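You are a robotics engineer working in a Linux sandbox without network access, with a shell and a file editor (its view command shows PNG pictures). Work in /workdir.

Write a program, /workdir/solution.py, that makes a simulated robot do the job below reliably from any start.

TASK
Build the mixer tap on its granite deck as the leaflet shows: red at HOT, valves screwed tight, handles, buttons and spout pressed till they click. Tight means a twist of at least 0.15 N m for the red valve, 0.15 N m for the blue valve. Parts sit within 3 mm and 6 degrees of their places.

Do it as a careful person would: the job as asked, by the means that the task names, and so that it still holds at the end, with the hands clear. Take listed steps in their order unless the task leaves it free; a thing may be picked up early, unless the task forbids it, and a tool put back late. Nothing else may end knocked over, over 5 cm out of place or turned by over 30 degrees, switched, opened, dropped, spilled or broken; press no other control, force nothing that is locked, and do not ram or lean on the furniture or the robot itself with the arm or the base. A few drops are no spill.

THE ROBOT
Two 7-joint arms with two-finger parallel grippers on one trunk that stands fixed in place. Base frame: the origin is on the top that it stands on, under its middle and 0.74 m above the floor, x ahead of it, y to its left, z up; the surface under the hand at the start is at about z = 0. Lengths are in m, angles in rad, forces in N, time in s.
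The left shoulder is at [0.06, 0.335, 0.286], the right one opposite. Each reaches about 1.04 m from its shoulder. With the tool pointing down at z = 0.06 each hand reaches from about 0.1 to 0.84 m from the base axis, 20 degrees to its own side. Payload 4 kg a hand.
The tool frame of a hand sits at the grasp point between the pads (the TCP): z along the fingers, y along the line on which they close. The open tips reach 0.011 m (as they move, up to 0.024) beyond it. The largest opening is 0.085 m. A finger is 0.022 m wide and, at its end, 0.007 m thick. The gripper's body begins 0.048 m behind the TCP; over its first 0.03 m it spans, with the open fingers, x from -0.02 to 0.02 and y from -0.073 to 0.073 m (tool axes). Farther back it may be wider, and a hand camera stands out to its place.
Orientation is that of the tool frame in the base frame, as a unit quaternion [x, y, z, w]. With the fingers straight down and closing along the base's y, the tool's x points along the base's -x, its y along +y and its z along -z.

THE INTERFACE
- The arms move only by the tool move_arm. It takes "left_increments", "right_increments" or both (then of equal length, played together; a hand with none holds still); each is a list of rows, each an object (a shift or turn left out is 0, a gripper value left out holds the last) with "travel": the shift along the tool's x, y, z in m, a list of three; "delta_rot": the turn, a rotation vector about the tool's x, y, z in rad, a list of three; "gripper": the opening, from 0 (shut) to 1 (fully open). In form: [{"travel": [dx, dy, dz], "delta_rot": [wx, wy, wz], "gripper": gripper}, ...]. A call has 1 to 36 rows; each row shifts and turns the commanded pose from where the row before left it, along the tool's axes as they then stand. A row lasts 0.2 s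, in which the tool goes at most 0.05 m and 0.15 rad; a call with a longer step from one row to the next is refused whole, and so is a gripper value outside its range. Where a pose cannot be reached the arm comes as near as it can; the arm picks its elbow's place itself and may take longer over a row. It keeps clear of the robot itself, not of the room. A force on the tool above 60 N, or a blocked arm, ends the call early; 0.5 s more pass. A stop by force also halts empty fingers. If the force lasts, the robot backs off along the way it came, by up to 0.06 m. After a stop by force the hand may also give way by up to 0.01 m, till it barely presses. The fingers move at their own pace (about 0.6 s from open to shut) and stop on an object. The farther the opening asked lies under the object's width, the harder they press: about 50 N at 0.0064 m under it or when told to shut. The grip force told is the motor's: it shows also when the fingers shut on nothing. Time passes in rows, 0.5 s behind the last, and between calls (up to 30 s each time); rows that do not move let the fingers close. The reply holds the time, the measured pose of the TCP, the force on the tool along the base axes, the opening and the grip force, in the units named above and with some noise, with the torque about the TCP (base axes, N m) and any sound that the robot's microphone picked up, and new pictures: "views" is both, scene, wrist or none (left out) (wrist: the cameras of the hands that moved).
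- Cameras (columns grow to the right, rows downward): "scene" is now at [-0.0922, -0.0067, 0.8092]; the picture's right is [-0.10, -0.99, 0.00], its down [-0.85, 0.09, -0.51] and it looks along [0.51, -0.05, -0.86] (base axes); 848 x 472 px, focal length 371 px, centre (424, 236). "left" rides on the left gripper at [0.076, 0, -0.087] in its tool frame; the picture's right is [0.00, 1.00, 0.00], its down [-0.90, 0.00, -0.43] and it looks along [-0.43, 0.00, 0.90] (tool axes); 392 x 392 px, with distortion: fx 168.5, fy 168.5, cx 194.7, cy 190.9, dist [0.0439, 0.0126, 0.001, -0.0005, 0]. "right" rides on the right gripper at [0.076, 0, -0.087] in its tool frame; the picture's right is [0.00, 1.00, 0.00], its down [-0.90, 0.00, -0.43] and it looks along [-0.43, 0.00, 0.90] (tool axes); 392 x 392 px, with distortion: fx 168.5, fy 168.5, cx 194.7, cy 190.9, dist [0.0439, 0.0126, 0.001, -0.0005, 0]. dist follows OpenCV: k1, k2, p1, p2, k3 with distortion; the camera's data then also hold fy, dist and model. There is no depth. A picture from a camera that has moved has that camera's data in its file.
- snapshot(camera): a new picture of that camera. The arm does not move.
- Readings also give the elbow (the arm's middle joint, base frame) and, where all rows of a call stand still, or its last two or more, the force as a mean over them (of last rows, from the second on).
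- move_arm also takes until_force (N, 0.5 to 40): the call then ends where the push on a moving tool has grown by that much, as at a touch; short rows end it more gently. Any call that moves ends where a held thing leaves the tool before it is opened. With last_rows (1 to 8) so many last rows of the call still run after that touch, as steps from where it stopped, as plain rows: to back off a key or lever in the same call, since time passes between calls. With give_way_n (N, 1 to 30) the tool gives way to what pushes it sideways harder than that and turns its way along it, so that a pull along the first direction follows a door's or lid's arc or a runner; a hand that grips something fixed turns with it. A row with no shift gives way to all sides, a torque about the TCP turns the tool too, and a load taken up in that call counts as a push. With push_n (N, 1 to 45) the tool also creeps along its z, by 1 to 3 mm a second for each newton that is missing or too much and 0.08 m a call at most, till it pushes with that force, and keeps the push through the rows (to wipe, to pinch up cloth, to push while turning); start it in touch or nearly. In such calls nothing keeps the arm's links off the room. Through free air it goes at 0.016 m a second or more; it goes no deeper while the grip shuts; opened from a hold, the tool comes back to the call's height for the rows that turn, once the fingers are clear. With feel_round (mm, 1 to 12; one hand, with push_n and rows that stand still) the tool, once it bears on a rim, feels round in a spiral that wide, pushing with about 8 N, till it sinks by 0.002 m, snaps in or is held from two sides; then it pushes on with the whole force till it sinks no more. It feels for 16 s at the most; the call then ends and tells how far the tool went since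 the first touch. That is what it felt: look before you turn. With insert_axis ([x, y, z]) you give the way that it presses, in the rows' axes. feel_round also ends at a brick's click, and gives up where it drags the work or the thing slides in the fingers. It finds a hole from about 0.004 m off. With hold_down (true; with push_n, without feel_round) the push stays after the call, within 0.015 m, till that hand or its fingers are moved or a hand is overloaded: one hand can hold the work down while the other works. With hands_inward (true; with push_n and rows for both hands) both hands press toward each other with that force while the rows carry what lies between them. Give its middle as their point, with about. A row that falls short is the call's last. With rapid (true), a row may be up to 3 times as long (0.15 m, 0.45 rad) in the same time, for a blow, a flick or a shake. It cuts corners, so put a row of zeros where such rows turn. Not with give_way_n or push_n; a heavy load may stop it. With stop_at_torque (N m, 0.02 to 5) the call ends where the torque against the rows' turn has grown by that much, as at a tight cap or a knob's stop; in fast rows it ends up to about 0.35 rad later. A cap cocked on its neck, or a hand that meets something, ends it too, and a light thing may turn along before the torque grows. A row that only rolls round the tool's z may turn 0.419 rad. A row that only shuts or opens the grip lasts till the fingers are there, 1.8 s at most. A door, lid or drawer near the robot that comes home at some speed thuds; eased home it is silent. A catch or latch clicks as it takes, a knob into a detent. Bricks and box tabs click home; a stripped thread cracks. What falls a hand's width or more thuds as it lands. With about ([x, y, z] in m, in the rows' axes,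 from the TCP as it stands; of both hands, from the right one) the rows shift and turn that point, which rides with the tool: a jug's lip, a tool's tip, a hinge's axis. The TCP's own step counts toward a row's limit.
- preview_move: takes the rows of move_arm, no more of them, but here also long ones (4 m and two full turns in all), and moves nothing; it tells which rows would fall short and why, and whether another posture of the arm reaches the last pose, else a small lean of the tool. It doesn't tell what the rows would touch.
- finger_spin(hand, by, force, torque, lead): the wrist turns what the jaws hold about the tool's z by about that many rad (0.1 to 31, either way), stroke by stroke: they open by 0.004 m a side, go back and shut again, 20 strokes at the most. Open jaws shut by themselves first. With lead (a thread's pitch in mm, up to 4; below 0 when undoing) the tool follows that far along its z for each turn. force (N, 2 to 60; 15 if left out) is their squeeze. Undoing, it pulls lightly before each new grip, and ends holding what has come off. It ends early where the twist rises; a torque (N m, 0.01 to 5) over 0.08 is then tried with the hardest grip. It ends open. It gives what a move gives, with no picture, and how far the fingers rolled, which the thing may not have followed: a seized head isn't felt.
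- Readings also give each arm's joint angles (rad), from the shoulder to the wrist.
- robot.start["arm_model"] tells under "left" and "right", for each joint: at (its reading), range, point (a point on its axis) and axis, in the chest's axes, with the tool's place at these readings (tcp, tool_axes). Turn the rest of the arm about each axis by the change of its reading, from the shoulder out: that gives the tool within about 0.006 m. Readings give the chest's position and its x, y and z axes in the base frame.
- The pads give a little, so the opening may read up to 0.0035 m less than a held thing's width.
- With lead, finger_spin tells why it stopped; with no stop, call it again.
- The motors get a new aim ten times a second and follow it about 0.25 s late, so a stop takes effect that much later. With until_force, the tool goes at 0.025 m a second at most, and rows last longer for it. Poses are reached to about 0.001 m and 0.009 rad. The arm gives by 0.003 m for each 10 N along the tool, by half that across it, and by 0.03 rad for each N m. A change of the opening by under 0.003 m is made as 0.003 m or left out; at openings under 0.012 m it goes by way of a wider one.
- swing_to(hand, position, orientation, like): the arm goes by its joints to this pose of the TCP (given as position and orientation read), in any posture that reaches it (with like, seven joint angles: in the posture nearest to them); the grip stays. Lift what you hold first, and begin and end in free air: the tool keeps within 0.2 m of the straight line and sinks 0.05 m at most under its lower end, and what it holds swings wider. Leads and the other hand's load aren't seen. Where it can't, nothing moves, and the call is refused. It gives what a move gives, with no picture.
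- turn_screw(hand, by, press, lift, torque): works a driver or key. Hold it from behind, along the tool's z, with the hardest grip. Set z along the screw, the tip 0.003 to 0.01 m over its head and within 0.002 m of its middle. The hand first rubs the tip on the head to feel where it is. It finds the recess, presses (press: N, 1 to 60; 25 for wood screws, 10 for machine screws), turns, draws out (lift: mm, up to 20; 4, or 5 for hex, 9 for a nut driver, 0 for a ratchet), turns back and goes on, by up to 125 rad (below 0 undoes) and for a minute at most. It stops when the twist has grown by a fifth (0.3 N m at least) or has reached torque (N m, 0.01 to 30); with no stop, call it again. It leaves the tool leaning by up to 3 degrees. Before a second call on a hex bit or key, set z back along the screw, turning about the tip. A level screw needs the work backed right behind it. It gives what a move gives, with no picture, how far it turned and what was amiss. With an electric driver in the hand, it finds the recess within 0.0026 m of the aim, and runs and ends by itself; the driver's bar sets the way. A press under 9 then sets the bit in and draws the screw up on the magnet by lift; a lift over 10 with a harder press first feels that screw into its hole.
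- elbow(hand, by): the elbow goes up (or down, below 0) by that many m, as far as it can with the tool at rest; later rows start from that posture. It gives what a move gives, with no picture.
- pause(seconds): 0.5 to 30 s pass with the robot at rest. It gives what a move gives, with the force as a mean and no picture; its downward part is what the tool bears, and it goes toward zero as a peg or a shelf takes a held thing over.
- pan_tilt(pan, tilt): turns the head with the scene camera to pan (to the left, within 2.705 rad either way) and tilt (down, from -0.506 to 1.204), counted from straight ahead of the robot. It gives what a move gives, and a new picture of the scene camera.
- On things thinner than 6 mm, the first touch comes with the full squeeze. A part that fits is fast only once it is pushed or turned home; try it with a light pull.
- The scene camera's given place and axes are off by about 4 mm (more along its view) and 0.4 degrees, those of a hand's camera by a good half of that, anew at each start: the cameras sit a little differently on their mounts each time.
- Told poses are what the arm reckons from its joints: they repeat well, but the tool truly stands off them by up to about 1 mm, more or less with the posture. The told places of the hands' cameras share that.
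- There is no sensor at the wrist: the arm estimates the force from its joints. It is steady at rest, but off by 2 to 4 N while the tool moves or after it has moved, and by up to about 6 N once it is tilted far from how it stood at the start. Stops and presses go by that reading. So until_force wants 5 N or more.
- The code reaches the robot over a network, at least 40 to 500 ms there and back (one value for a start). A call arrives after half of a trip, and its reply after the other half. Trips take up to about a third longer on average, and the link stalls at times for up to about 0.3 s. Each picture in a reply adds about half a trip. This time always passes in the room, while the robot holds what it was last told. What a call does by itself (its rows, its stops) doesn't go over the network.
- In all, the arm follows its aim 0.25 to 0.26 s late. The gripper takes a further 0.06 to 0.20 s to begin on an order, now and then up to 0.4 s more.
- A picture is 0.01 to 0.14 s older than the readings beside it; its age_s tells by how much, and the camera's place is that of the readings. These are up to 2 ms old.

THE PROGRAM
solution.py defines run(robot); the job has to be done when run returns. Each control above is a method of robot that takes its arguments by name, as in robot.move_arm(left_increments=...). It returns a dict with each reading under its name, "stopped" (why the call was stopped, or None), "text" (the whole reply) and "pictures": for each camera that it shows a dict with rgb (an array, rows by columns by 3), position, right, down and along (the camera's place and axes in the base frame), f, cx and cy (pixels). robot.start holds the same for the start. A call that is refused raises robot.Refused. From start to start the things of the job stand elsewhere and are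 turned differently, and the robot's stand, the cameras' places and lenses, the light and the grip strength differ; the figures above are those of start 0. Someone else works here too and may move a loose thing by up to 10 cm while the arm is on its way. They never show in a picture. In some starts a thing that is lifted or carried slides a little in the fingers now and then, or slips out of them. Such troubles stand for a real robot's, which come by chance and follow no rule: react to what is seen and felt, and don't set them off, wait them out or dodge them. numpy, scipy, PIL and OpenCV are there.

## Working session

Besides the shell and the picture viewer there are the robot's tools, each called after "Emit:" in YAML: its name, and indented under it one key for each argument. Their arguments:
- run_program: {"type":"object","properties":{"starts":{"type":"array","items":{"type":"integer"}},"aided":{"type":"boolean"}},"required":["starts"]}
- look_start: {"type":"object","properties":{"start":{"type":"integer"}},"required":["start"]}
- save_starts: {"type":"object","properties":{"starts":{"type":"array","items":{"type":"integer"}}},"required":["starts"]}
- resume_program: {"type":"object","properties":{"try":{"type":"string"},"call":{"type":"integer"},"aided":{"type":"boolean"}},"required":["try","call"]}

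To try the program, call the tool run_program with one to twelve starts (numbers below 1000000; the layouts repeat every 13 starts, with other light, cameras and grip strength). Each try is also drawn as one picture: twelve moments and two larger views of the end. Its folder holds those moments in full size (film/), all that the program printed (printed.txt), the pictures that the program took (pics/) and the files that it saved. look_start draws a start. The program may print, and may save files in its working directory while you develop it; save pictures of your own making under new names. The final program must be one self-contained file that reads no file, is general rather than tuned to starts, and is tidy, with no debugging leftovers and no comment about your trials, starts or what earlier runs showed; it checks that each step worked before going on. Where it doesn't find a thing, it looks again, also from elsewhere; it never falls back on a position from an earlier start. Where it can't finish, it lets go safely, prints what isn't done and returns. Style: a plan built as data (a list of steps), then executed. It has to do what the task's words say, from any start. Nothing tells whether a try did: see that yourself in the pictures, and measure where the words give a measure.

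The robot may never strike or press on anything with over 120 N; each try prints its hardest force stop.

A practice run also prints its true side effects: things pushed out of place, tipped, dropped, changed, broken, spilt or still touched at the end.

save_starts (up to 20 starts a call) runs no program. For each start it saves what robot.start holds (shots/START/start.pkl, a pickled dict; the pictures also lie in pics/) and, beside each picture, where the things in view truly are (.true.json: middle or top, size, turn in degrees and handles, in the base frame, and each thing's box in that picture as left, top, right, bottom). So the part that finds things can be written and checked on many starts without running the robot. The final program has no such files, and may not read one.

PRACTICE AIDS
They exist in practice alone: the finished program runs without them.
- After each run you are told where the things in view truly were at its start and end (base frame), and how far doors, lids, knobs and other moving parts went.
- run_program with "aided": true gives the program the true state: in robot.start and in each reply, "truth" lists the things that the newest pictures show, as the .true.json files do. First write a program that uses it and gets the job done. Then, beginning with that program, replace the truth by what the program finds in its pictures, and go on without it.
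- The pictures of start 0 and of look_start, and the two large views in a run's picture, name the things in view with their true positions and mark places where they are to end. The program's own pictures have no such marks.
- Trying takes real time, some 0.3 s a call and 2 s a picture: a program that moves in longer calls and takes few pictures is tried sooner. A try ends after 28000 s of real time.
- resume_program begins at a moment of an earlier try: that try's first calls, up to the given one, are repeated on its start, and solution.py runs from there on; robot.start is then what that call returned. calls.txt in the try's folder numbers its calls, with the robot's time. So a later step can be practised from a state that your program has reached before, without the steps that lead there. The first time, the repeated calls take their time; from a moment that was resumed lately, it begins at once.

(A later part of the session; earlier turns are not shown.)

```bash
cd /workdir; cat dev/c3_hand.py dev/c2_parts.py
```

```text
# ----------------------------------------------------------------------------------------------
# A hand
# ----------------------------------------------------------------------------------------------

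FULL_WIDTH = 0.085
TOOL_LENGTH = 0.31  # from the wrist to the TCP
CAMERA_BEHIND = 0.076
REACH = (0.255, 0.705)  # from the shoulder to the wrist, with the elbow clear of its stops
ROLL_RANGE = 2.5  # how far the hand may roll either way from looking at its own shoulder
LEANS = sorted(np.arange(-0.8, 0.81, 0.02), key=abs)
PARK_POSTURE = [-0.5, 0.25, 0.0, 1.35, 0.0, 1.55, 1.57]
STILL = {"travel": [0, 0, 0]}


def tip_depth(width):
    """How far the fingertips reach beyond the TCP at an opening."""
    return np.sqrt(0.05715 ** 2 - (width / 2 - 0.0049) ** 2) - 0.0317


def hand_outline(width):
    """Discs that cover the hand from below, in its tool frame: x, y, z, radius."""
    tip, side = tip_depth(width), width / 2
    finger = [(x, side + 0.0035, tip, 0.004) for x in (-0.007, 0.007)]
    finger += [(x, side + 0.006, tip - 0.015, 0.006) for x in (-0.005, 0.005)]
    finger += [(0, side + 0.013, tip - 0.032, 0.013), (0, 0.035 + side / 2, -0.02, 0.015),
               (0, 0.047 + side / 4, -0.04, 0.016)]
    body = [(0, 0, -0.048, 0.025), (0, 0, -0.078, 0.046), (0.085, 0, -0.08, 0.02), (0.04, 0, -0.13, 0.06),
            (0, 0, -0.25, 0.07)]
    return np.vstack([finger, np.multiply(finger, (1, -1, 1, 1)), body])


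def gaps(tool, outline, columns):
    """How far each disc of an outline lies beside, and how far over, each upright column."""
    discs = carry_columns(tool, outline)[:, None]
    return norm(discs[..., :2] - columns[:, :2], axis=2) - discs[..., 3] - columns[:, 3], discs[..., 2] - columns[:, 2]


def clearance(tool, outline, columns):
    return np.maximum(*gaps(tool, outline, columns)).min()


def lifted_clear(tool, outline, columns, margin=0.012):
    beside, over = gaps(tool, outline, columns)
    return shifted(tool, np.max(margin - over, where=beside < margin, initial=0) * UP)


def between(start, goal, share):
    change = inverse(start) @ goal
    return start @ pose(change[:3, 3] * share, turn_of(change) * share)


def rows_along(way, step, turn=0.14):
    rows = []
    for start, goal in zip(way, way[1:]):
        change = inverse(start) @ goal
        shift, spin = change[:3, 3], turn_of(change)
        count = int(np.ceil(max(norm(shift) / step, norm(spin) / turn) - 1e-4))
        rows += [{"travel": (shift @ pose(turn=spin * i / count)[:3, :3] / count).tolist(),
                  "delta_rot": (spin / count).tolist()} for i in range(count)]
    return rows


class Hand:
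    """An arm: its last readings, the pose that it was last sent to (`aim`) and its camera."""

    def __init__(self, robot, side):
        self.robot, self.side = robot, side
        self.sign = 1 if side == "left" else -1
        self.shoulder = np.add(robot.start["chest position"], robot.start["arm_model"][side]["point"][1])
        self.heard = ""
        self.read(robot.start)
        self.aim = self.tool
        self.mount = inverse(self.tool) @ camera_frame(robot.start["pictures"][side])
        self.calibrated = False

    def read(self, reply):
        turn = Rotation.from_quat(reply[f"{self.side}_orientation"]).as_rotvec()
        self.tool = pose(reply[f"{self.side}_position"], turn)
        self.width = reply[f"{self.side}_grip_width"]
        self.heard += str(reply.get("heard", ""))
        self.reply = reply

    def control(self, name, **arguments):
        """Run one of the robot's own controls, after which the aim is wherever the tool stands."""
        self.read(getattr(self.robot, name)(hand=self.side, **arguments))
        self.aim = self.tool
        return self.reply

    def play(self, rows, views="none", **options):
        """Run rows. Tells whether they ran to their end."""
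        while rows:
            batch, rows = rows[:36], rows[36:]
            self.read(self.robot.move_arm(**{f"{self.side}_increments": batch},
                                          views="none" if rows else views, **options))
            if self.reply["stopped"]:
                break
        off = inverse(self.aim) @ self.tool
        self.aim = between(self.aim, self.tool, 0.3 if norm(turn_of(off)) < 0.03 else 1)
        if self.reply["stopped"] or norm(off[:3, 3]) > 0.003:
            self.aim[:3, 3] = self.tool[:3, 3]
        return not self.reply["stopped"]

    def move(self, *goals, width=None, step=0.045, still=0, **options):
        rows = rows_along([self.aim, *goals], step)
        rows += [STILL] * (still if rows else max(still, 1))
        if width is not None:
            rows[0] = {**rows[0], "gripper": float(np.clip(width / FULL_WIDTH, 0, 1))}
        self.aim = (self.aim, *goals)[-1]
        return self.play(rows, **options)

    def grip(self, width, **options):
        return self.play([{"gripper": float(np.clip(width / FULL_WIDTH, 0, 1))}], **options)

    def steer(self, goal, **options):
        """Go a short way to `goal`, making up for how far the tool stands off its aim."""
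        return self.move(shifted(goal, self.aim[:3, 3] - self.tool[:3, 3]), **options)

    def rise(self, by, **options):
        return self.move(shifted(self.aim, by * UP), step=0.015, **options)

    def push(self, force, rows=15, **options):
        """Press straight down with a force."""
        return self.play([STILL] * rows, push_n=force, insert_axis=(-self.tool[2, :3]).tolist(), **options)

    def view(self):
        if self.side not in self.reply["pictures"]:
            self.move(views="wrist")
        return View(self.reply["pictures"][self.side], self.tool @ self.mount, self.tool)

    def look(self, *goals, **options):
        self.move(*goals, still=1, views="wrist", **options)
        return self.view()

    def bearing(self, point):
        x, y, _ = self.shoulder - point
        return np.arctan2(y, x)

    def roll(self, tool):
        """How far the hand is rolled from looking at its own shoulder."""
        return wrap(yaw_of(tool) - self.bearing(carry(tool, (0, 0, -TOOL_LENGTH))))

    def present_roll(self):
        by_joint = -self.sign * self.reply[f"{self.side}_joint angles"][6]
        return by_joint + wrap(self.roll(self.aim) - by_joint)

    def reaches(self, tool):
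        return REACH[0] <= norm(carry(tool, (0, 0, -TOOL_LENGTH)) - self.shoulder) <= REACH[1]

    def manages(self, tool):
        return self.reaches(tool) and abs(self.roll(tool)) < ROLL_RANGE

    def in_reach(self, tool):
        """The pose, leant to or from the shoulder as far as the arm needs to reach it."""
        axis = unit(np.cross(UP, self.shoulder - tool[:3, 3]))
        leant = (pose(tool[:3, 3], lean * axis) @ shifted(tool, -tool[:3, 3]) for lean in LEANS)
        return next(filter(self.reaches, leant), tool)

    def route(self, goal, outline, columns, start=None):
        """Up, across just clear of the columns and down to `goal`, rolling the way that the wrist allows."""
        rolls = self.present_roll() if start is None else self.roll(start), self.roll(goal)
        start = self.aim if start is None else start
        way = [start, goal]
        if abs(rolls[1] - rolls[0]) > 1 or norm((goal - start)[:3, 3]) > 0.1:
            middle = (start[:3, 3] + goal[:3, 3]) / 2
            way.insert(1, tool_down(middle, self.bearing(middle) + np.mean(rolls)))
        for height in np.arange(0.05, 0.45, 0.01):
            across = [self.in_reach(raised_to(point, max(point[2, 3], height))) for point in way]
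            passed = (between(a, b, share) for a, b in zip(across, across[1:]) for share in np.linspace(0, 1, 12))
            if all(clearance(tool, outline, columns) > 0.011 for tool in passed):
                break
        return across + [goal]

    def can_follow(self, way):
        rows = rows_along([self.aim, *way], 2.0, 3.0) or [STILL]
        try:
            return "fall short" not in self.robot.preview_move(**{f"{self.side}_increments": rows})["text"]
        except self.robot.Refused:
            return False

    def park(self):
        rest = tool_down((0.42, 0.54 * self.sign, 0.40), self.sign * (np.pi / 2 + 0.5))
        self.move(self.in_reach(raised_to(self.aim, max(self.aim[2, 3], 0.38))))
        self.control("swing_to", position=rest[:3, 3].tolist(),
                     orientation=Rotation.from_matrix(rest[:3, :3]).as_quat().tolist(), like=PARK_POSTURE)
        self.aim = rest


# ----------------------------------------------------------------------------------------------
# The parts. A part's frame lies in the middle of its foot, with z up.
# ----------------------------------------------------------------------------------------------

MAT_TOP = 0.009
ARCH_RADIUS = 0.045
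TUBE_RADIUS = 0.0105
SPOUT_SPREAD = (0.008, 0.008, 0.001, 0.02, 0.05, 0.1)


@dataclass(eq=False)
class Kind:
    name: str
    bulk: list  # upright columns that contain it: x, y, top, radius
    stored: float  # height of its foot over the bench as it is laid out
    rings: list  # edges that look the same however it is turned
    width: float  # between the fingers
    tips: float  # height of the fingertips over its foot
    marks: Edge = None  # the edge that tells how it is turned
    symmetry: int = 0  # in how many turns it looks the same; 0 for a round part
    grip_yaws: tuple = tuple(np.radians(np.arange(0, 360, 30)))  # the hand's headings on it
    tint: np.ndarray = None

    @property
    def edges(self):
        return self.rings + ([self.marks] if self.marks else [])

    @property
    def height(self):
        return max(column[2] for column in self.bulk)


@dataclass(eq=False)
class Part:
    kind: Kind
    frame: np.ndarray
    score: float = 0.0

    @property
    def columns(self):
        return carry_columns(self.frame, self.kind.bulk)


def carry_columns(frame, columns):
    columns = np.array(columns)
    return np.column_stack([carry(frame, columns[:, :3]), columns[:, 3]])


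def ring(name, height, radius, top_radii, width, tips):
    return Kind(name, [(0, 0, height, radius)], MAT_TOP, [circle(size, height) for size in top_radii], width, tips)


def valve(name, tint):
    return Kind(name, [(0, 0, 0.028, 0.0142), (0, 0, 0.056, 0.004)], 0.012, [circle(0.0107, 0.028, -tint)],
                0.0265, 0.015, grip_yaws=tuple(np.radians(np.arange(30, 360, 60))), tint=tint)


def button(name, tint):
    rim = circle(0.0105, 0.014, -tint - GREY)
    return Kind(name, [(0, 0, 0.016, 0.011)], 0.0108, [rim], 0.022, 0.0085, tint=tint)


def plate():
    hole = circle(0.015, 0.01, y=SOCKETS["cold"])
    return Kind("cover plate", [(0, y, 0.01, 0.03) for y in np.linspace(-0.1, 0.1, 9)], 0.017, [circle(0.0131, 0.01)],
                0.056, 0.001, repeated(hole.points, hole.across, 2), 2, (np.pi / 2, -np.pi / 2))


def handle():
    across = heading(np.linspace(-2.2, 2.2, 13))
    knobs = repeated(across * 0.0055 + (0.0238, 0, 0.028), across, 4)
    return Kind("cross handle", [(0, 0, 0.0335, 0.029)], MAT_TOP, [circle(0.006, 0.033), circle(0.0133, 0.033)],
                0.0365, 0.012, knobs, 4, tuple(np.radians([45, 135, 225, 315])))


def spout():
    """Its x runs from the stem to the outlet."""
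    bend = np.linspace(0, np.pi, 36)
    arch = np.stack([ARCH_RADIUS * (1 - np.cos(bend)), 0 * bend, 0.102 + ARCH_RADIUS * np.sin(bend)], 1)
    line = np.vstack([np.outer(np.arange(0.04, 0.101, 0.004), UP), arch])
    bulk = [(x, 0, z + TUBE_RADIUS, TUBE_RADIUS) for x, _, z in arch[::4]] + [(0, 0, 0.032, 0.02)]
    return Kind("spout", bulk, 0.014, [], 2 * TUBE_RADIUS, 0.093, Tube(line, TUBE_RADIUS), 1, (0, np.pi))


PLATE, HANDLE, SPOUT = plate(), handle(), spout()
RED_VALVE, BLUE_VALVE = valve("red valve", RED), valve("blue valve", BLUE)
RED_BUTTON, BLUE_BUTTON = button("red button", RED), button("blue button", BLUE)
ROSETTE = ring("rosette", 0.01, 0.026, (0.0153, 0.0235), 0.052, 0.0015)
SHROUD = ring("shroud", 0.03, 0.0205, (0.0045, 0.0145), 0.041, 0.002)
SLEEVE = ring("sleeve", 0.016, 0.0075, (0.004, 0.0075), 0.015, 0.003)
COLLAR = ring("collar", 0.03, 0.021, (0.0132, 0.0197), 0.041, 0.012)
BUSH = ring("bush", 0.01, 0.0185, (0.0134, 0.018), 0.0368, 0.0015)


def hue(views, frame, kind):
    """How much redder than blue (or the other way round, as its kind asks) the top of a coloured part is."""
    points = carry(frame, kind.rings[0].points * (0.7, 0.7, 1))[None]
    colours = np.vstack([colour[seen] for colour, seen in (view.whole().sample(points) for view in views)])
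    warm = np.sum(colours[:, 0] - colours[:, 2]) / max(np.sum(colours) / 3, 1)
    return warm * np.sign(kind.tint[0])


def ring_guesses(views, area, half, kind):
    for point, score in peaks(*ring_scores(views, area, half, kind.rings), 6):
        frame = upright(point, yaw_of(area))
        if kind.marks:
            frame, marked = best_turn(views, frame, kind.marks, 2 * np.pi / kind.symmetry)
            score = (score + 2 * marked) / 2.2
        if kind.tint is None or hue(views, frame, kind) > 0:
            yield Part(kind, frame, score)


def spout_guesses(views, area, half):
    """Tries the spout's outline all over the area, turned about the crest of its arch."""
    views = [view.whole() for view in views]
    crests = grid(area, *np.subtract(half, 0.02), 0.005).reshape(-1, 3)
    sketch = Tube(SPOUT.marks.points[3::4], TUBE_RADIUS)
    guesses = []
    for yaw in np.radians(np.arange(0, 360, 10)):
        frames = np.tile(upright((0, 0, 0), yaw), (len(crests), 1, 1))
        frames[:, :3, 3] = crests - ARCH_RADIUS * heading(yaw)
        scores = edge_scores(views, frames, sketch, 0.004)
        guesses += [(score, upright(foot, yaw)) for foot, score in peaks(frames[:, :3, 3], scores, 4)]
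    for _, frame in sorted(guesses, key=lambda guess: -guess[0])[:30]:
        frame = fit_edges(views, frame, SPOUT.edges, SPOUT_SPREAD, (0.005, 0.003, 0.0015, 0.001)).frame
        yield Part(SPOUT, frame, 1.3 * edge_scores(views, frame[None], SPOUT.marks, 0.0015)[0])


def guess_parts(views, area, half, kinds, levels=(None,)):
    """Parts that may stand in an area: as they are laid out, or with their feet at the given levels."""
    guesses = []
    for kind in dict.fromkeys(kinds):
        for level in levels:
            plane = raised_to(area, kind.stored if level is None else level)
            guesses += spout_guesses(views, plane, half) if kind is SPOUT else ring_guesses(views, plane, half, kind)
    return guesses


def choose_parts(guesses, wanted, known):
    """The best guesses for the wanted kinds (a list, with repeats) that stand clear of each other and the known."""
    wanted, found = list(wanted), []
    for guess in sorted(guesses, key=lambda part: -part.score):
        if guess.score > 0.55 and guess.kind in wanted and not any(overlap(guess, part) for part in known + found):
            wanted.remove(guess.kind)
            found.append(guess)
    return found


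def overlap(first, second):
    a, b = (part.columns[-1:] if part.kind is SPOUT else part.columns for part in (first, second))
    return (norm(a[:, None, :2] - b[:, :2], axis=2) < 0.8 * (a[:, None, 3] + b[:, 3])).any()
```

```bash
cd /workdir; cat dev/c1_vision.py dev/c1b_scene.py
```

```text
import itertools
from dataclasses import dataclass

import cv2
import numpy as np
from scipy.ndimage import gaussian_filter1d
from scipy.optimize import least_squares
from scipy.signal import fftconvolve
from scipy.spatial.transform import Rotation

# ----------------------------------------------------------------------------------------------
# Poses: 4 x 4 matrices, lengths in m
# ----------------------------------------------------------------------------------------------

UP = np.array([0.0, 0.0, 1.0])
DOWNWARD = np.diag([-1.0, 1.0, -1.0, 1.0])


def pose(position=(0, 0, 0), turn=(0, 0, 0)):
    matrix = np.eye(4)
    matrix[:3, :3] = Rotation.from_rotvec(turn).as_matrix()
    matrix[:3, 3] = position
    return matrix


def upright(position, yaw=0.0):
    return pose(position, yaw * UP)


def tool_down(position, yaw):
    """The tool with its fingers down and its camera looking along the heading `yaw`."""
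    return upright(position, yaw) @ DOWNWARD


def shifted(frame, shift):
    return pose(shift) @ frame


def raised_to(frame, z):
    return shifted(frame, (z - frame[2, 3]) * UP)


def carry(frame, points):
    return np.asarray(points) @ frame[:3, :3].T + frame[:3, 3]


def turn_of(frame):
    return Rotation.from_matrix(frame[:3, :3]).as_rotvec()


def yaw_of(frame):
    return np.arctan2(-frame[0, 1], frame[1, 1])


def wrap(angle, period=2 * np.pi):
    return (angle + period / 2) % period - period / 2


def heading(angle):
    return np.stack([np.cos(angle), np.sin(angle), 0 * angle], -1)


def unit(vectors):
    return vectors / np.maximum(norm(vectors, axis=-1, keepdims=True), 1e-12)


inverse = np.linalg.inv
norm = np.linalg.norm

# ----------------------------------------------------------------------------------------------
# Pictures
# ----------------------------------------------------------------------------------------------

GREY = np.array([1, 1, 1]) / 3
BRASS = np.array([0.45, 0.25, -0.8])
RED = np.array([1.0, -1.0, 0.0])
BLUE = np.array([-1.0, 0.0, 1.0])
CLEAR_BELOW = 0.12  # the gripper shows farther than this under the optical axis of a hand's camera


def camera_frame(picture):
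    frame = pose(picture["position"])
    axes = np.stack([picture["right"], picture["down"], picture["along"]], 1)
    frame[:3, :3] = Rotation.from_matrix(axes).as_matrix()
    return frame


class View:
    """A picture, the pose of its camera and, for a hand's camera, that of the tool."""

    def __init__(self, picture, frame, tool=None, clear_below=CLEAR_BELOW):
        self.picture, self.frame, self.tool, self.clear_below = picture, frame, tool, clear_below
        self.eye = frame[:3, 3]
        self.rgb = np.asarray(picture["rgb"], np.float32)

    def with_mount(self, mount):
        return View(self.picture, self.tool @ mount, self.tool)

    def moved(self, change):
        return View(self.picture, change @ self.frame, change @ self.tool)

    def whole(self):
        """The view with what lies between and beside the fingers."""
        return View(self.picture, self.frame, self.tool, 0.7)

    def project(self, points):
        lens = self.picture
        local = (points - self.eye) @ self.frame[:3, :3]
        depth = np.maximum(local[..., 2], 1e-3)
        x, y = local[..., 0] / depth, local[..., 1] / depth
        k1, k2, p1, p2, k3 = lens.get("dist", np.zeros(5))
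        r2 = np.minimum(x * x + y * y, 4.0)
        gain = 1 + r2 * (k1 + r2 * (k2 + r2 * k3))
        across = x * gain + 2 * p1 * x * y + p2 * (r2 + 2 * x * x)
        down = y * gain + p1 * (r2 + 2 * y * y) + 2 * p2 * x * y
        return np.stack([lens["f"] * across + lens["cx"], lens.get("fy", lens["f"]) * down + lens["cy"]], -1)

    def sample(self, points):
        """The colours at a 2-d array of points, and whether each point is in sight."""
        pixels = self.project(points).astype(np.float32)
        column, row = pixels[..., 0], pixels[..., 1]
        rows, columns = self.rgb.shape[:2]
        if self.tool is not None:
            rows = min(rows, self.picture["cy"] + self.clear_below * self.picture["f"])
        seen = (column > 2) & (column < columns - 3) & (row > 2) & (row < rows - 3)
        return cv2.remap(self.rgb, column, row, cv2.INTER_CUBIC, borderMode=cv2.BORDER_REPLICATE), seen


def grid(frame, half_x, half_y, step):
    """Points on the x-y plane of a frame; rows run along x."""
    xs, ys = (step * np.arange(-round(half / step), round(half / step) + 1) for half in (half_x, half_y))
    x, y = np.meshgrid(xs, ys, indexing="ij")
    return carry(frame, np.stack([x, y, 0 * x], -1))


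def blur(image, sigma):
    return cv2.GaussianBlur(image, (0, 0), sigma)


# ----------------------------------------------------------------------------------------------
# Fitting a shape's edges to pictures
# ----------------------------------------------------------------------------------------------

@dataclass
class Edge:
    """Points of an edge in the part's frame and the way across it.

    Where a wall of height `wall` hangs under the edge and faces the camera, the wall's foot is what is seen.
    `tint` is the mix of colours that rises across the edge; without it any change of colour counts.
    """
    points: np.ndarray
    across: np.ndarray
    tint: np.ndarray = None
    wall: float = 0.0

    def seen_from(self, eye):
        """The points, the way across, and the normals of the planes of sight through the edge."""
        facing = np.sum(self.across * (eye - self.points), -1, keepdims=True) > 0
        points = self.points - facing * self.wall * UP
        normals = np.cross(np.cross(self.across, UP), points - eye)
        return points, self.across, normals / np.sum(normals * self.across, -1, keepdims=True)


@dataclass
class Tube:
    """Points on the middle line of a tube; its two outlines are what is seen."""
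    points: np.ndarray
    radius: float
    tint = None

    def seen_from(self, eye):
        along = unit(np.gradient(self.points, axis=0))
        side = np.cross(along, eye - self.points)
        lift = self.radius / norm(side, axis=-1, keepdims=True)
        side = unit(side)
        toward, side = np.cross(side, along) * lift, side * np.sqrt(np.maximum(1 - lift ** 2, 0))
        across = np.concatenate([toward + side, toward - side], -2)
        return np.vstack([self.points] * 2) + self.radius * across, across, across


def circle(radius, z=0.0, tint=None, wall=0.0, y=0.0):
    across = heading(np.linspace(0, 2 * np.pi, 48, endpoint=False))
    return Edge(across * radius + (0, y, z), across, tint, wall)


def repeated(points, across, count):
    """An edge made of `count` copies of a piece, turned evenly about z."""
    turns = [upright((0, 0, 0), 2 * np.pi * i / count) for i in range(count)]
    return Edge(*(np.vstack([carry(turn, piece) for turn in turns]) for piece in (points, across)))


def measure_edge(view, frame, edge, reach):
    """How far the strongest change in the picture lies across an edge of a part at `frame`.

    Gives those gaps, how they follow a small move of the frame, and the number of points in sight.
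    """
    points, across, normals = edge.seen_from(carry(inverse(frame), view.eye))
    step = 1e-4
    offsets = step * np.arange(-round(reach / step) - 6, round(reach / step) + 7)
    colours, seen = view.sample(carry(frame, points[:, None] + across[:, None] * offsets[:, None]))
    slope = gaussian_filter1d(colours, 3, axis=1, order=1, mode="nearest")[:, 6:-6] * 10
    strength = norm(slope, axis=2) / np.sqrt(3) if edge.tint is None else np.maximum(slope @ edge.tint, 0)
    best, seen = strength.argmax(1), seen.all(1)
    found = seen & (best > 0) & (best < strength.shape[1] - 1) & (strength.max(1) > 2.0)
    return offsets[6:-6][best[found]], np.hstack([normals, np.cross(points, normals)])[found], seen.sum()


@dataclass
class Fit:
    frame: np.ndarray
    support: float  # share of the edges' points in sight that lie on an edge in the pictures
    sigma: np.ndarray


def fit_edges(views, frame, edges, spread, reaches=(0.002, 0.0012, 0.0008)):
    """Move `frame` so that the edges lie on those in the views.

    `spread` is how far off it may be: x, y, z and the turns about them, in its own axes.
    """
    spread = np.maximum(np.asarray(spread, float), 1e-7)
    spread = np.concatenate([spread, np.full(len(edges), 2e-4)])  # blur makes each edge seem to swell
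    state = np.zeros(len(spread))
    for reach in reaches:
        for _ in range(2):
            current = frame @ pose(state[:3], state[3:6])
            slopes, gaps, total = [np.zeros((0, len(spread)))], [np.zeros(0)], 0
            for view in views:
                for index, edge in enumerate(edges):
                    gap, slope, in_sight = measure_edge(view, current, edge, reach)
                    total += in_sight
                    swell = np.zeros((len(gap), len(edges)))
                    swell[:, index] = 1
                    slopes.append(np.hstack([slope, swell]))
                    gaps.append(gap - state[6 + index])
            slope, gap = np.vstack(slopes), np.concatenate(gaps)
            change = np.zeros(len(spread))
            for scale in (reach, reach / 2, 3e-4, 2.5e-4, 2.5e-4):
                weight = 1 / (1 + ((gap - slope @ change) / scale) ** 2) / 6e-4 ** 2
                normal = slope.T @ (slope * weight[:, None]) + np.diag(spread ** -2)
                change = np.linalg.solve(normal, slope.T @ (gap * weight) - state / spread ** 2)
            state += change
    support = np.sum(abs(gap - slope @ change) < 4e-4) / max(total, 30)
    return Fit(frame @ pose(state[:3], state[3:6]), support, np.sqrt(np.diag(inverse(normal)))[:6])


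def ring_scores(views, frame, half, edges, step=0.00075):
    """Places on the x-y plane of `frame`, and how well level edges fit the views there (up to 1)."""
    scores = 0
    for edge in edges:
        points = grid(shifted(frame, edge.points[0, 2] * UP), *half, step)
        fields, sights = zip(*(edge_field(view, points, edge.tint) for view in views))
        field = np.sum(fields, 0) / np.maximum(np.sum(sights, 0), min(len(views), 1.5))
        cells = np.round(edge.points[:, :2] / step).astype(int)
        size = abs(cells).max()
        kernel = np.zeros((2 * size + 1, 2 * size + 1), complex)
        np.add.at(kernel, tuple((size - cells).T), (edge.across @ (1, -1j, 0)) ** (2 if edge.tint is None else 1))
        scores = scores + fftconvolve(field, kernel, "same").real / len(cells) / len(edges)
    return grid(frame, *half, step), scores


def edge_scores(views, frames, edge, slack):
    """For each of a stack of frames: how clearly the views show an edge there, within `slack` (up to 1)."""
    turns, places = frames[:, :3, :3], frames[:, None, :3, 3]
    total = count = 0
    for view in views:
        eyes = (view.eye - places) @ turns
        points, across, _ = edge.seen_from(eyes)
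        along = unit(np.cross(across, eyes - points))
        around = [(points + slack * way) @ turns.transpose(0, 2, 1) + places for way in (across, along, -across, -along)]
        colours, seen = map(np.array, zip(*map(view.sample, around)))
        shades, seen = np.sqrt(np.maximum(colours, 0)), seen.all(0)
        over, beside = np.mean((shades[:2] - shades[2:]) ** 2, -1)
        total += np.sum(seen * (over - beside) / (over + beside + 0.3), 1)
        count += seen.sum(1)
    return total / np.maximum(count, min(len(views), 2) * seen.shape[1])


def best_turn(views, frame, edge, period, slack=0.0012):
    """The frame turned about its z so that the edge fits the views best, and how well it does."""
    yaws = np.arange(0, period, slack / norm(edge.points[:, :2], axis=1).max())
    frames = np.array([frame @ upright((0, 0, 0), yaw) for yaw in yaws])
    scores = edge_scores(views, frames, edge, slack)
    return frames[scores.argmax()], scores.max()


def edge_field(view, points, tint):
    """The way across the edges at a grid of points, as complex numbers that are long where an edge is clear."""
    colours, seen = view.sample(points)
    shades = blur(np.sqrt(np.maximum(colours, 0)), 0.8)
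    if tint is None:
        slope = np.gradient(shades, axis=0) + 1j * np.gradient(shades, axis=1)
        return seen * np.mean(slope ** 2, 2) / (np.mean(abs(slope) ** 2, 2) + 0.1 ** 2), seen
    slope = np.gradient(shades @ tint, axis=0) + 1j * np.gradient(shades @ tint, axis=1)
    return seen * slope / np.hypot(abs(slope), 0.15), seen


def peaks(points, scores, count, apart=0.012):
    """The best places, each with its score."""
    scores = scores.copy()
    for _ in range(count):
        best = np.unravel_index(scores.argmax(), scores.shape)
        yield points[best], scores[best]
        scores[norm(points - points[best], axis=-1) < apart] = -1


# ----------------------------------------------------------------------------------------------
# The deck. Its frame lies on the granite under the middle stub: x to the labels, y to COLD.
# ----------------------------------------------------------------------------------------------

DECK_TOP = 0.073
DECK_HALF = (0.08, 0.14)
SOCKETS = {"hot": -0.09, "middle": 0.0, "cold": 0.09}
GRAIN_STEP = 0.0006


def grain(view, deck):
    """The granite's speckle as a view shows it, from above; NaN where it is out of sight."""
    colours, seen = view.sample(grid(deck, *DECK_HALF, GRAIN_STEP))
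    grey = np.log(np.maximum(colours.mean(2), 0) + 10)
    return np.where(seen, blur(grey, 1.2) - blur(grey, 5), np.nan).astype(np.float32)


def match_grain(first, second, reach, half=16, stride=18):
    """Pairs of points in the deck's frame at which two speckle pictures are alike."""
    pairs = []
    searched = np.pad(np.nan_to_num(second), reach)
    for row in range(half, first.shape[0] - half, stride):
        for column in range(half, first.shape[1] - half, stride):
            window = np.s_[row - half:row + half + 1, column - half:column + half + 1]
            if np.isnan(first[window]).any() or np.isnan(second[window]).any():
                continue
            around = searched[row - half:row + half + 2 * reach + 1, column - half:column + half + 2 * reach + 1]
            score = cv2.matchTemplate(around, first[window], cv2.TM_CCOEFF_NORMED)
            i, j = np.unravel_index(score.argmax(), score.shape)
            if score[i, j] > 0.7 and 0 < i < 2 * reach and 0 < j < 2 * reach:
                shift = (i - reach + vertex(*score[i - 1:i + 2, j]), j - reach + vertex(*score[i, j - 1:j + 2]))
                pairs.append([(row, column, 0), (row + shift[0], column + shift[1], 0)])
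    middle = (first.shape[0] // 2, first.shape[1] // 2, 0)
    pairs = (np.reshape(pairs, (-1, 2, 3)) - middle) * GRAIN_STEP
    return pairs[:, 0], pairs[:, 1]


def vertex(before, peak, after):
    return 0.5 * (before - after) / min(before - 2 * peak + after, -1e-9)


def on_level(eye, rays, z):
    return eye + rays * ((z - eye[2]) / rays[:, 2])[:, None]


def calibrate(views, mount, deck):
    """The camera's pose on the tool, and the deck's height, at which all views of the granite agree."""
    state = np.zeros(7)
    for reach in (16, 4, 3):
        level = shifted(deck, state[6] * UP)
        views = [view.with_mount(mount @ pose(state[:3], state[3:6])) for view in views]
        grains = [grain(view, level) for view in views]
        pairs = []
        for i, first in enumerate(views):
            for j, second in enumerate(views[:i]):
                here, there = match_grain(grains[i], grains[j], reach, stride=24)
                pairs.append([(view.tool, carry(inverse(view.frame) @ level, points))
                              for view, points in ((first, here), (second, there))])

        def misses(trial):
            camera = mount @ pose(trial[:3], trial[3:6])

            def hits(tool, rays):
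                frame = tool @ camera
                return on_level(frame[:3, 3], rays @ frame[:3, :3].T, deck[2, 3] + trial[6])[:, :2]

            return np.concatenate([(hits(*a) - hits(*b)).ravel() for a, b in pairs] + [trial * 0.02]) * 1000

        state = least_squares(misses, state, loss="soft_l1", f_scale=0.2, x_scale=1e-3).x
    left = abs(misses(state))
    if len(left) < 300 or np.median(left) > 0.4:
        return None
    return mount @ pose(state[:3], state[3:6]), shifted(deck, state[6] * UP)


def register(view, deck, speckle, within=0.006):
    """Where the deck stands in a view, from a guess that is about right; None if the speckle doesn't match."""
    for reach in (round(within / GRAIN_STEP), 3):
        known, seen = match_grain(speckle, grain(view, deck), reach)
        if len(known) < 8:
            return None
        eye = carry(inverse(deck), view.eye)

        def misses(trial):
            hits = on_level(eye, seen - eye, trial[2])
            return (carry(upright(trial[:3], trial[3]), known) - hits)[:, :2].ravel() * 1000

        start = np.append(np.median(seen - known, 0), 0)
        state = least_squares(misses, start, loss="cauchy", f_scale=0.25, x_scale=1e-3).x
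        if np.sum(norm(misses(state).reshape(-1, 2), axis=1) < 0.6) < max(8, len(known) / 2):
            return None
        deck = deck @ upright(state[:3], state[3])
    return deck


def mosaic(views, deck):
    layers = np.ma.masked_invalid([grain(view, deck) for view in views])
    return np.ma.median(layers, axis=0).filled(np.nan).astype(np.float32)


def socket_edges():
    sizes = [(0.0145, 0.0265, y) if y else (0.0125, 0.0495, y) for y in SOCKETS.values()]
    return [circle(radius, height, -BRASS, height, y) for radius, height, y in sizes]


def find_sockets(views, deck):
    """The deck's frame from the mouths of its outer sockets, looked for near where they should be."""
    mouths = []
    for y in (SOCKETS["hot"], SOCKETS["cold"]):
        rims = [circle(0.0145, 0.0265, -BRASS), circle(0.009, 0.0265, BRASS)]
        points, scores = ring_scores(views, deck @ pose((0, y, 0)), (0.045, 0.045), rims)
        mouths.append(next(peaks(points, scores, 1))[0])
    x, y, _ = mouths[1] - mouths[0]
    return upright(np.mean(mouths, 0), np.arctan2(-x, y))


def map_deck(views, deck):
    """The deck's frame, set on its brass sockets, and the granite's speckle in that frame."""
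    deck = find_sockets(views, deck)
    speckle = mosaic(views, deck)
    found = [(view, register(view, deck, speckle)) for view in views]
    views = [view.moved(deck @ inverse(seen)) for view, seen in found if seen is not None]
    fit = fit_edges(views, deck, socket_edges(), (0.003, 0.003, 0, 0, 0, 0.03), (0.003, 0.002, 0.0012))
    return fit, mosaic(views, fit.frame)


# ----------------------------------------------------------------------------------------------
# The deck and the mats in the head's picture
# ----------------------------------------------------------------------------------------------

BENCH = pose((0.45, 0, 0))
BENCH_HALF = (0.5, 0.75)
BENCH_STEP = 0.003
MAT_HALF = (0.15, 0.10)


def ramp(values, low, high):
    return np.clip((values - low) / (high - low), 0, 1).astype(np.float32)


def from_above(view, z):
    points = grid(raised_to(BENCH, z), *BENCH_HALF, BENCH_STEP)
    colours, seen = view.sample(points)
    return points, np.maximum(colours, 0) + 5, seen


def box_mean(layer, yaw, middle, half):
    """For each place of a frame turned by `yaw`: the layer's mean over a box given in that frame."""
    size = norm(middle) + norm(half)
    local = grid(upright((0, 0, 0), -yaw), size, size, BENCH_STEP)[..., :2] - middle
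    box = (abs(local) <= half).all(2).astype(np.float32)
    return cv2.filter2D(layer, -1, box / box.sum(), borderType=cv2.BORDER_CONSTANT)


def best_frame(points, yaws, scores):
    turn, row, column = np.unravel_index(np.argmax(scores), np.shape(scores))
    return upright(points[row, column], yaws[turn]), scores[turn][row, column]


def find_deck(view):
    """Speckled grey stone with a red and a blue label along one side; None if there is none."""
    points, colours, seen = from_above(view, DECK_TOP)
    grey = colours.mean(2)
    shade = colours / grey[..., None]
    rough = blur(abs(np.log(grey) - blur(np.log(grey), 1.5)), 1.5)
    stone = seen * ramp(rough, 0.03, 0.07) * ramp(blur(shade[..., 0] - shade[..., 2], 1.5), 0.35, 0.2)
    red, blue = seen * ramp(shade @ RED, 0.25, 0.6), seen * ramp(shade @ BLUE, 0.2, 0.5)
    yaws = np.radians(np.arange(0, 360, 3))
    scores = [box_mean(stone, yaw, (0, 0), DECK_HALF)
              * np.sqrt(np.maximum(box_mean(red, yaw, (0.066, SOCKETS["hot"]), (0.009, 0.022))
                                   * box_mean(blue, yaw, (0.066, SOCKETS["cold"]), (0.009, 0.022)), 0))
              for yaw in yaws]
    deck, score = best_frame(points, yaws, scores)
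    return deck if score > 0.12 else None


def find_mats(view, deck):
    """The dark brown mats on the COLD and the HOT side of the deck; None unless both are seen."""
    points, colours, seen = from_above(view, MAT_TOP)
    grey = colours.mean(2)
    warm = (colours[..., 0] - colours[..., 2]) / grey
    local = carry(inverse(deck), points)
    near = seen & (abs(local[..., 0]) < 0.2) & (abs(local[..., 1]) < 0.45)
    wood = np.percentile(grey[near], 75)
    brown = seen * ramp(grey / wood, 0.9, 0.7) * ramp(blur(warm, 1) / np.percentile(warm[near], 75), 0.15, 0.4)
    yaws = yaw_of(deck) + np.radians(np.arange(-90, 90, 3))
    scores = np.array([box_mean(brown, yaw, (0, 0), MAT_HALF) - box_mean(brown, yaw, (0, 0), np.add(MAT_HALF, 0.03))
                       for yaw in yaws])
    sides = [(local[..., 1] * sign > 0.1) & (norm(local, axis=2) < 0.55) for sign in (1, -1)]
    found = [best_frame(points, yaws, scores * side) for side in sides]
    return [mat for mat, _ in found] if min(score for _, score in found) > 0.08 else None
```

```bash
cd /workdir; cat dev/spy.py dev/c9_run.py dev/x1.py; cat dev/notes.py dev/show.py dev/lib.py
```

```text
# ================================ development only ================================
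import pickle, os, glob, time, traceback
np.set_printoptions(precision=1, suppress=True, linewidth=200)
SKIP = ('hardest press', 'stops so far', 'left_', 'right_', 't:', 'chest', 'head pan', 'left joints', 'right joints', 'truth')


class Spy:
    def __init__(self, robot):
        self._robot, self.start, self.Refused = robot, robot.start, robot.Refused
        self.log, self.n, self.tag, self.last = [], 0, '', dict(robot.start)
        self.trace = open('trace.txt', 'w')

    def note(self, *a):
        print(*a, file=self.trace, flush=True)

    def __getattr__(self, name):
        f = getattr(self._robot, name)

        def call(**kw):
            r = f(**kw)
            self.n += 1
            if name == 'preview_move':
                if 'every row' not in r['text']:
                    self.note('preview', r['text'][:150])
                return r
            self.last.update(r)
            h = kw.get('hand') or ('left' if 'left_increments' in kw else 'right')
            rows = kw.get(h + '_increments', [])
            opts = {k: v for k, v in kw.items() if not k.endswith('increments') and k not in ('hand', 'views', 'like', 'position', 'orientation', 'insert_axis', 'lead', 'by')}
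            g = [round(x['gripper'] * 85, 1) for x in rows if 'gripper' in x]
            L = self.last
            R = Rotation.from_quat(L[h + '_orientation']).as_matrix()
            extra = [l for l in r['text'].split('\n') if l.strip() and not l.startswith(SKIP)]
            extra = [e.split('; the commanded pose')[0].replace('the force on the tool changed by as much as was asked', 'FORCE')[:140] for e in extra]
            self.note(self.n, L['t'], h[0].upper(), name if name != 'move_arm' else len(rows), opts or '', g or '', np.array(L[h + '_position']) * 1000,
                      'yaw', round(np.degrees(yaw_of(R)), 1), 'tilt', R[:2, 2] * 1000, 'F', L[h + '_ft_force'], 'T', L[h + '_wrist_torque'], 'w', L[h + '_grip_width'], L[h + '_finger_force'],
                      'J7', round(L[h + '_joint angles'][6], 1), f'pic{len(self.log)}' if r.get('pictures') else '', '\n      >> ' + ' | '.join(extra) if extra else '')
            for cam, pic in (r.get('pictures') or {}).items():
                self.log.append(dict(tag=self.tag, cam=cam, pic=pic, n=self.n, read={k: v for k, v in self.last.items() if k not in ('pictures', 'arm_model', 'text')}))
            return r
        return call

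    def dump(self):
        pickle.dump(self.log, open('log.pkl', 'wb'))


def note(*a):
    SPY.note(*a)


def mm(x):
    return np.round(np.asarray(x) * 1000, 1)


def show(frame):
    return f"{mm(frame[:3, 3])} r{mm(turn_of(frame))}"


def truth_note(job, kind, frame):
    T = [t for t in SPY.last.get('truth') or [] if t['name'].endswith(kind.name)]
    if not T:
        return ''
    mid = carry(frame, (0.04 if kind is SPOUT else 0, 0, kind.height / 2))
    t = min(T, key=lambda t: norm(np.array(t['centre']) - mid))
    return f"TRUE {mm((np.array(t['centre']) - mid) @ frame[:3, :3])} yaw {round(np.degrees(wrap(np.radians(t['yaw'] - 90) - yaw_of(frame), np.pi / 2)))} tilt {t['tilt']}"


NAMES = {k: v for k, v in globals().items() if isinstance(v, Kind)}
NAMES.update({f'step{i}': s for i, s in enumerate(PLAN)})


class Saver(pickle.Pickler):
    def persistent_id(self, o):
        if isinstance(o, Spy):
            return 'robot'
        if isinstance(o, dict) and 'pictures' in o and 'text' in o:
            return 'reply'
        if isinstance(o, (Kind, Step)):
            return next(k for k, v in NAMES.items() if v is o)
        if isinstance(o, (Job, Hand, Part, Load)) and False:
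            return None


def flat(job):
    d = dict(job.__dict__)
    d['hands'] = [dict(h.__dict__) for h in job.hands]
    d['hand'] = None if job.hand is None else job.hand.side
    d['loose'] = [dict(p.__dict__) for p in job.loose]
    return d


def state_key(r):
    return np.array(list(r['left_position']) + list(r['right_position']) + [r['t'] * 1e-3])


def save_state(job):
    os.makedirs('/workdir/state', exist_ok=True)
    name = f'/workdir/state/{os.path.basename(os.getcwd())}_{SPY.n}'
    np.save(name + '.npy', state_key(SPY.last))
    with open(name + '.pkl', 'wb') as f:
        Saver(f).dump((SPY.n, flat(job)))
    note('SAVED at call', SPY.n)


def load_state(robot):
    key = state_key(robot.start)
    name = min(glob.glob('/workdir/state/*.npy'), key=lambda f: norm(np.load(f) - key))
    u = pickle.Unpickler(open(name[:-4] + '.pkl', 'rb'))
    u.persistent_load = lambda k: robot if k == 'robot' else robot.start if k == 'reply' else NAMES[k]
    robot.n, d = u.load()
    print('resumed', name, norm(np.load(name) - key))
    job = Job.__new__(Job)
    job.__dict__.update(Job(robot).__dict__ if robot.start.get('pictures', {}).keys() >= {'left', 'right'} else {})
    job.__dict__.update(d)
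    job.hands = []
    for h in d['hands']:
        hand = Hand.__new__(Hand)
        hand.__dict__.update(h)
        hand.read(robot.start)
        job.hands.append(hand)
    job.hand = next((h for h in job.hands if h.side == d['hand']), None)
    job.loose = [Part(**p) for p in d['loose']]
    return job


def run(robot):
    global SPY
    robot = SPY = Spy(robot)
    try:
        if robot.start['t'] > 0:
            job = load_state(robot)
        else:
            job = Job(robot)
            for hand in job.hands:
                hand.park()
            job.prepare()
        if 'experiment' in globals():
            return experiment(job)
        for step in PLAN[len(job.done):UNTIL]:
            save_state(job)
            robot.tag = step.kind.name
            note('=====', step)
            job.fit(step)
        save_state(job)
        job.use(None)
    except Exception:
        note(traceback.format_exc())
        print(traceback.format_exc()[-300:])
    finally:
        robot.dump()


def experiment(job):
    step = PLAN[15]
    part = job.find(SPOUT, None)
    hand, grasp, turn = job.choose_transfer(part, step)
    job.inspect(part, grasp)
    job.take(part, grasp)
    load = job.load
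    at = lambda h: step.frame(job.deck, h, turn) @ inverse(load.held)
    view = hand.look(*hand.route(at(step.entry + HOVER), job.outline(), job.columns()))
    job.sight_deck(view)
    job.in_hand(view, SPOUT, load.held)
    left = job.hands[0]
    for az in (0.3, 0.6, 0.9):
        yaw = left.sign * (np.pi / 2 - az)
        watch = job.deck @ tool_down(0.125 * heading(yaw) + 0.135 * UP, yaw) @ pose(turn=(0, 1.05, 0))
        way = [shifted(watch @ pose((0, 0, -0.03)), 0.08 * UP), watch]
        if left.manages(watch) and left.can_follow(way):
            break
    note('az', az)
    left.move(*way)

    def watch_it(tag):
        SPY.tag = tag
        v = left.look()
        seen = register(v, job.deck, job.speckle)
        note('reg', None if seen is None else show(inverse(job.deck) @ seen))
        v = (v if seen is None else v.moved(job.deck @ inverse(seen))).whole()
        f = hand.tool @ load.held
        g = f @ pose((0, 0, 0.11))
        edges = [Tube(SPOUT.marks.points - (0, 0, 0.11), TUBE_RADIUS), Tube(np.outer(np.linspace(0.002, 0.016, 8) - 0.11, UP), 0.0085)]
        fits = [fit_edges([v], g @ pose(turn=(0, p, 0)), edges, (0.002, 0.0005, 0.003, 0.005, 0.06, 0.02), (0.004, 0.002, 0.001)) for p in (-0.06, 0, 0.06, 0.12)]
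        fit = max(fits, key=lambda f: f.support)
        out = fit.frame @ pose((0, 0, -0.11))
        note('WATCH', tag, 'grip', show(inverse(g) @ fit.frame), [round(float(f.support), 2) for f in fits], 'in deck', show(inverse(job.deck) @ out))
        return out
    load.held = inverse(hand.tool) @ watch_it('hover')
    hand.steer(at(step.entry + 0.005))
    hand.steer(at(step.entry + 0.004))
    watch_it('entry')
    hand.steer(at(step.seat - 0.006), step=0.004, until_force=6)
    note('foot', mm(job.height()))
    watch_it('stop')
    if job.height() > 0.045:
        hand.push(12, 3, feel_round=5)
        watch_it('felt')
    for force in (26, 32, 40):
        hand.move(shifted(hand.aim, -(force / 2000 + 0.004) * UP), step=0.002, until_force=force)
        note('foot', mm(job.height()))
        if 'snap' in hand.heard:
            break
    watch_it('pushed')
import sys,re
# notes.py trace [first step] [last step] : one line per step
txt=open(sys.argv[1]).read().split('=====')
lo=int(sys.argv[2]) if len(sys.argv)>2 else 0; hi=int(sys.argv[3]) if len(sys.argv)>3 else 99
for i,b in enumerate(txt):
    if not lo<=i<=hi: continue
    out=[]
    for l in b.split('\n'):
        if re.match(r'\d+ [\d.]+ [LR] ',l) or not l.strip(): continue
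        if l.startswith('      >>'):
            l=l.strip()[3:]
            l=' '.join(re.findall(r'heard: [a-z, ]+|held thing left|out of reach|leant on[^|]*|twist at the wrist rose|hold nothing|slid[^|]*|force above|blocked',l))
            if not l: continue
            l='<'+l+'>'
        l=re.sub(r' r\[\s*-?0\.\s+-?0\.\s+-?0\.\s*\]','',l); l=re.sub(r'r\[\s*-?0\.\s+-?0\.\s+','r[',l)
        l=re.sub(r'\s+',' ',l).replace('[ ','[').replace(' ]',']').replace('. ',' ').replace('.]',']').replace(' yaw 0 tilt 0','').replace('SAVED at call','@')
        out.append(l.strip())
    print(i,' | '.join(out))
import sys,pickle,cv2,numpy as np
# show.py log.pkl out idx,idx.. [x0,y0,x1,y1] scale cols gamma
L=pickle.load(open(sys.argv[1],'rb'))
idx=[int(i) for i in sys.argv[3].split(',')] if sys.argv[3]!='all' else range(len(L))
x0,y0,x1,y1=[int(i) for i in sys.argv[4].split(',')]
k=float(sys.argv[5]); cols=int(sys.argv[6]); gam=float(sys.argv[7]) if len(sys.argv)>7 else 0.8
ims=[]
for i in idx:
    im=L[i]['pic']['rgb'][y0:y1,x0:x1,::-1]
    im=(255*(im/255.)**gam).astype(np.uint8)
    im=cv2.resize(im,None,fx=k,fy=k,interpolation=cv2.INTER_CUBIC)
    cv2.putText(im,f"{i} {L[i]['tag']}",(5,18),0,0.55,(0,255,255),1)
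    ims.append(im)
while len(ims)%cols: ims.append(ims[0]*0)
cv2.imwrite(sys.argv[2],np.vstack([np.hstack(ims[i:i+cols]) for i in range(0,len(ims),cols)]))
import sys,time,pickle,glob
exec(''.join(open('/workdir/dev/'+f).read() for f in ('c1_vision.py','c2_parts.py','c1b_scene.py')))
np.set_printoptions(precision=1,suppress=True,linewidth=200)
def toolf(l):
    h=l['cam']; return pose(l['read'][h+'_position'],Rotation.from_quat(l['read'][h+'_orientation']).as_rotvec())
def mkview(l,mount=None):
    T=toolf(l); return View(l['pic'],camera_frame(l['pic']) if mount is None else T@mount,T)
def mm(x): return np.round(np.asarray(x)*1000,1)
```

```bash
cd /workdir; python3 dev/show.py runs/017_start1/log.pkl /tmp/a.png 4,5,6,8 0,0,392,392 2 2
```

```text
(no output)
```

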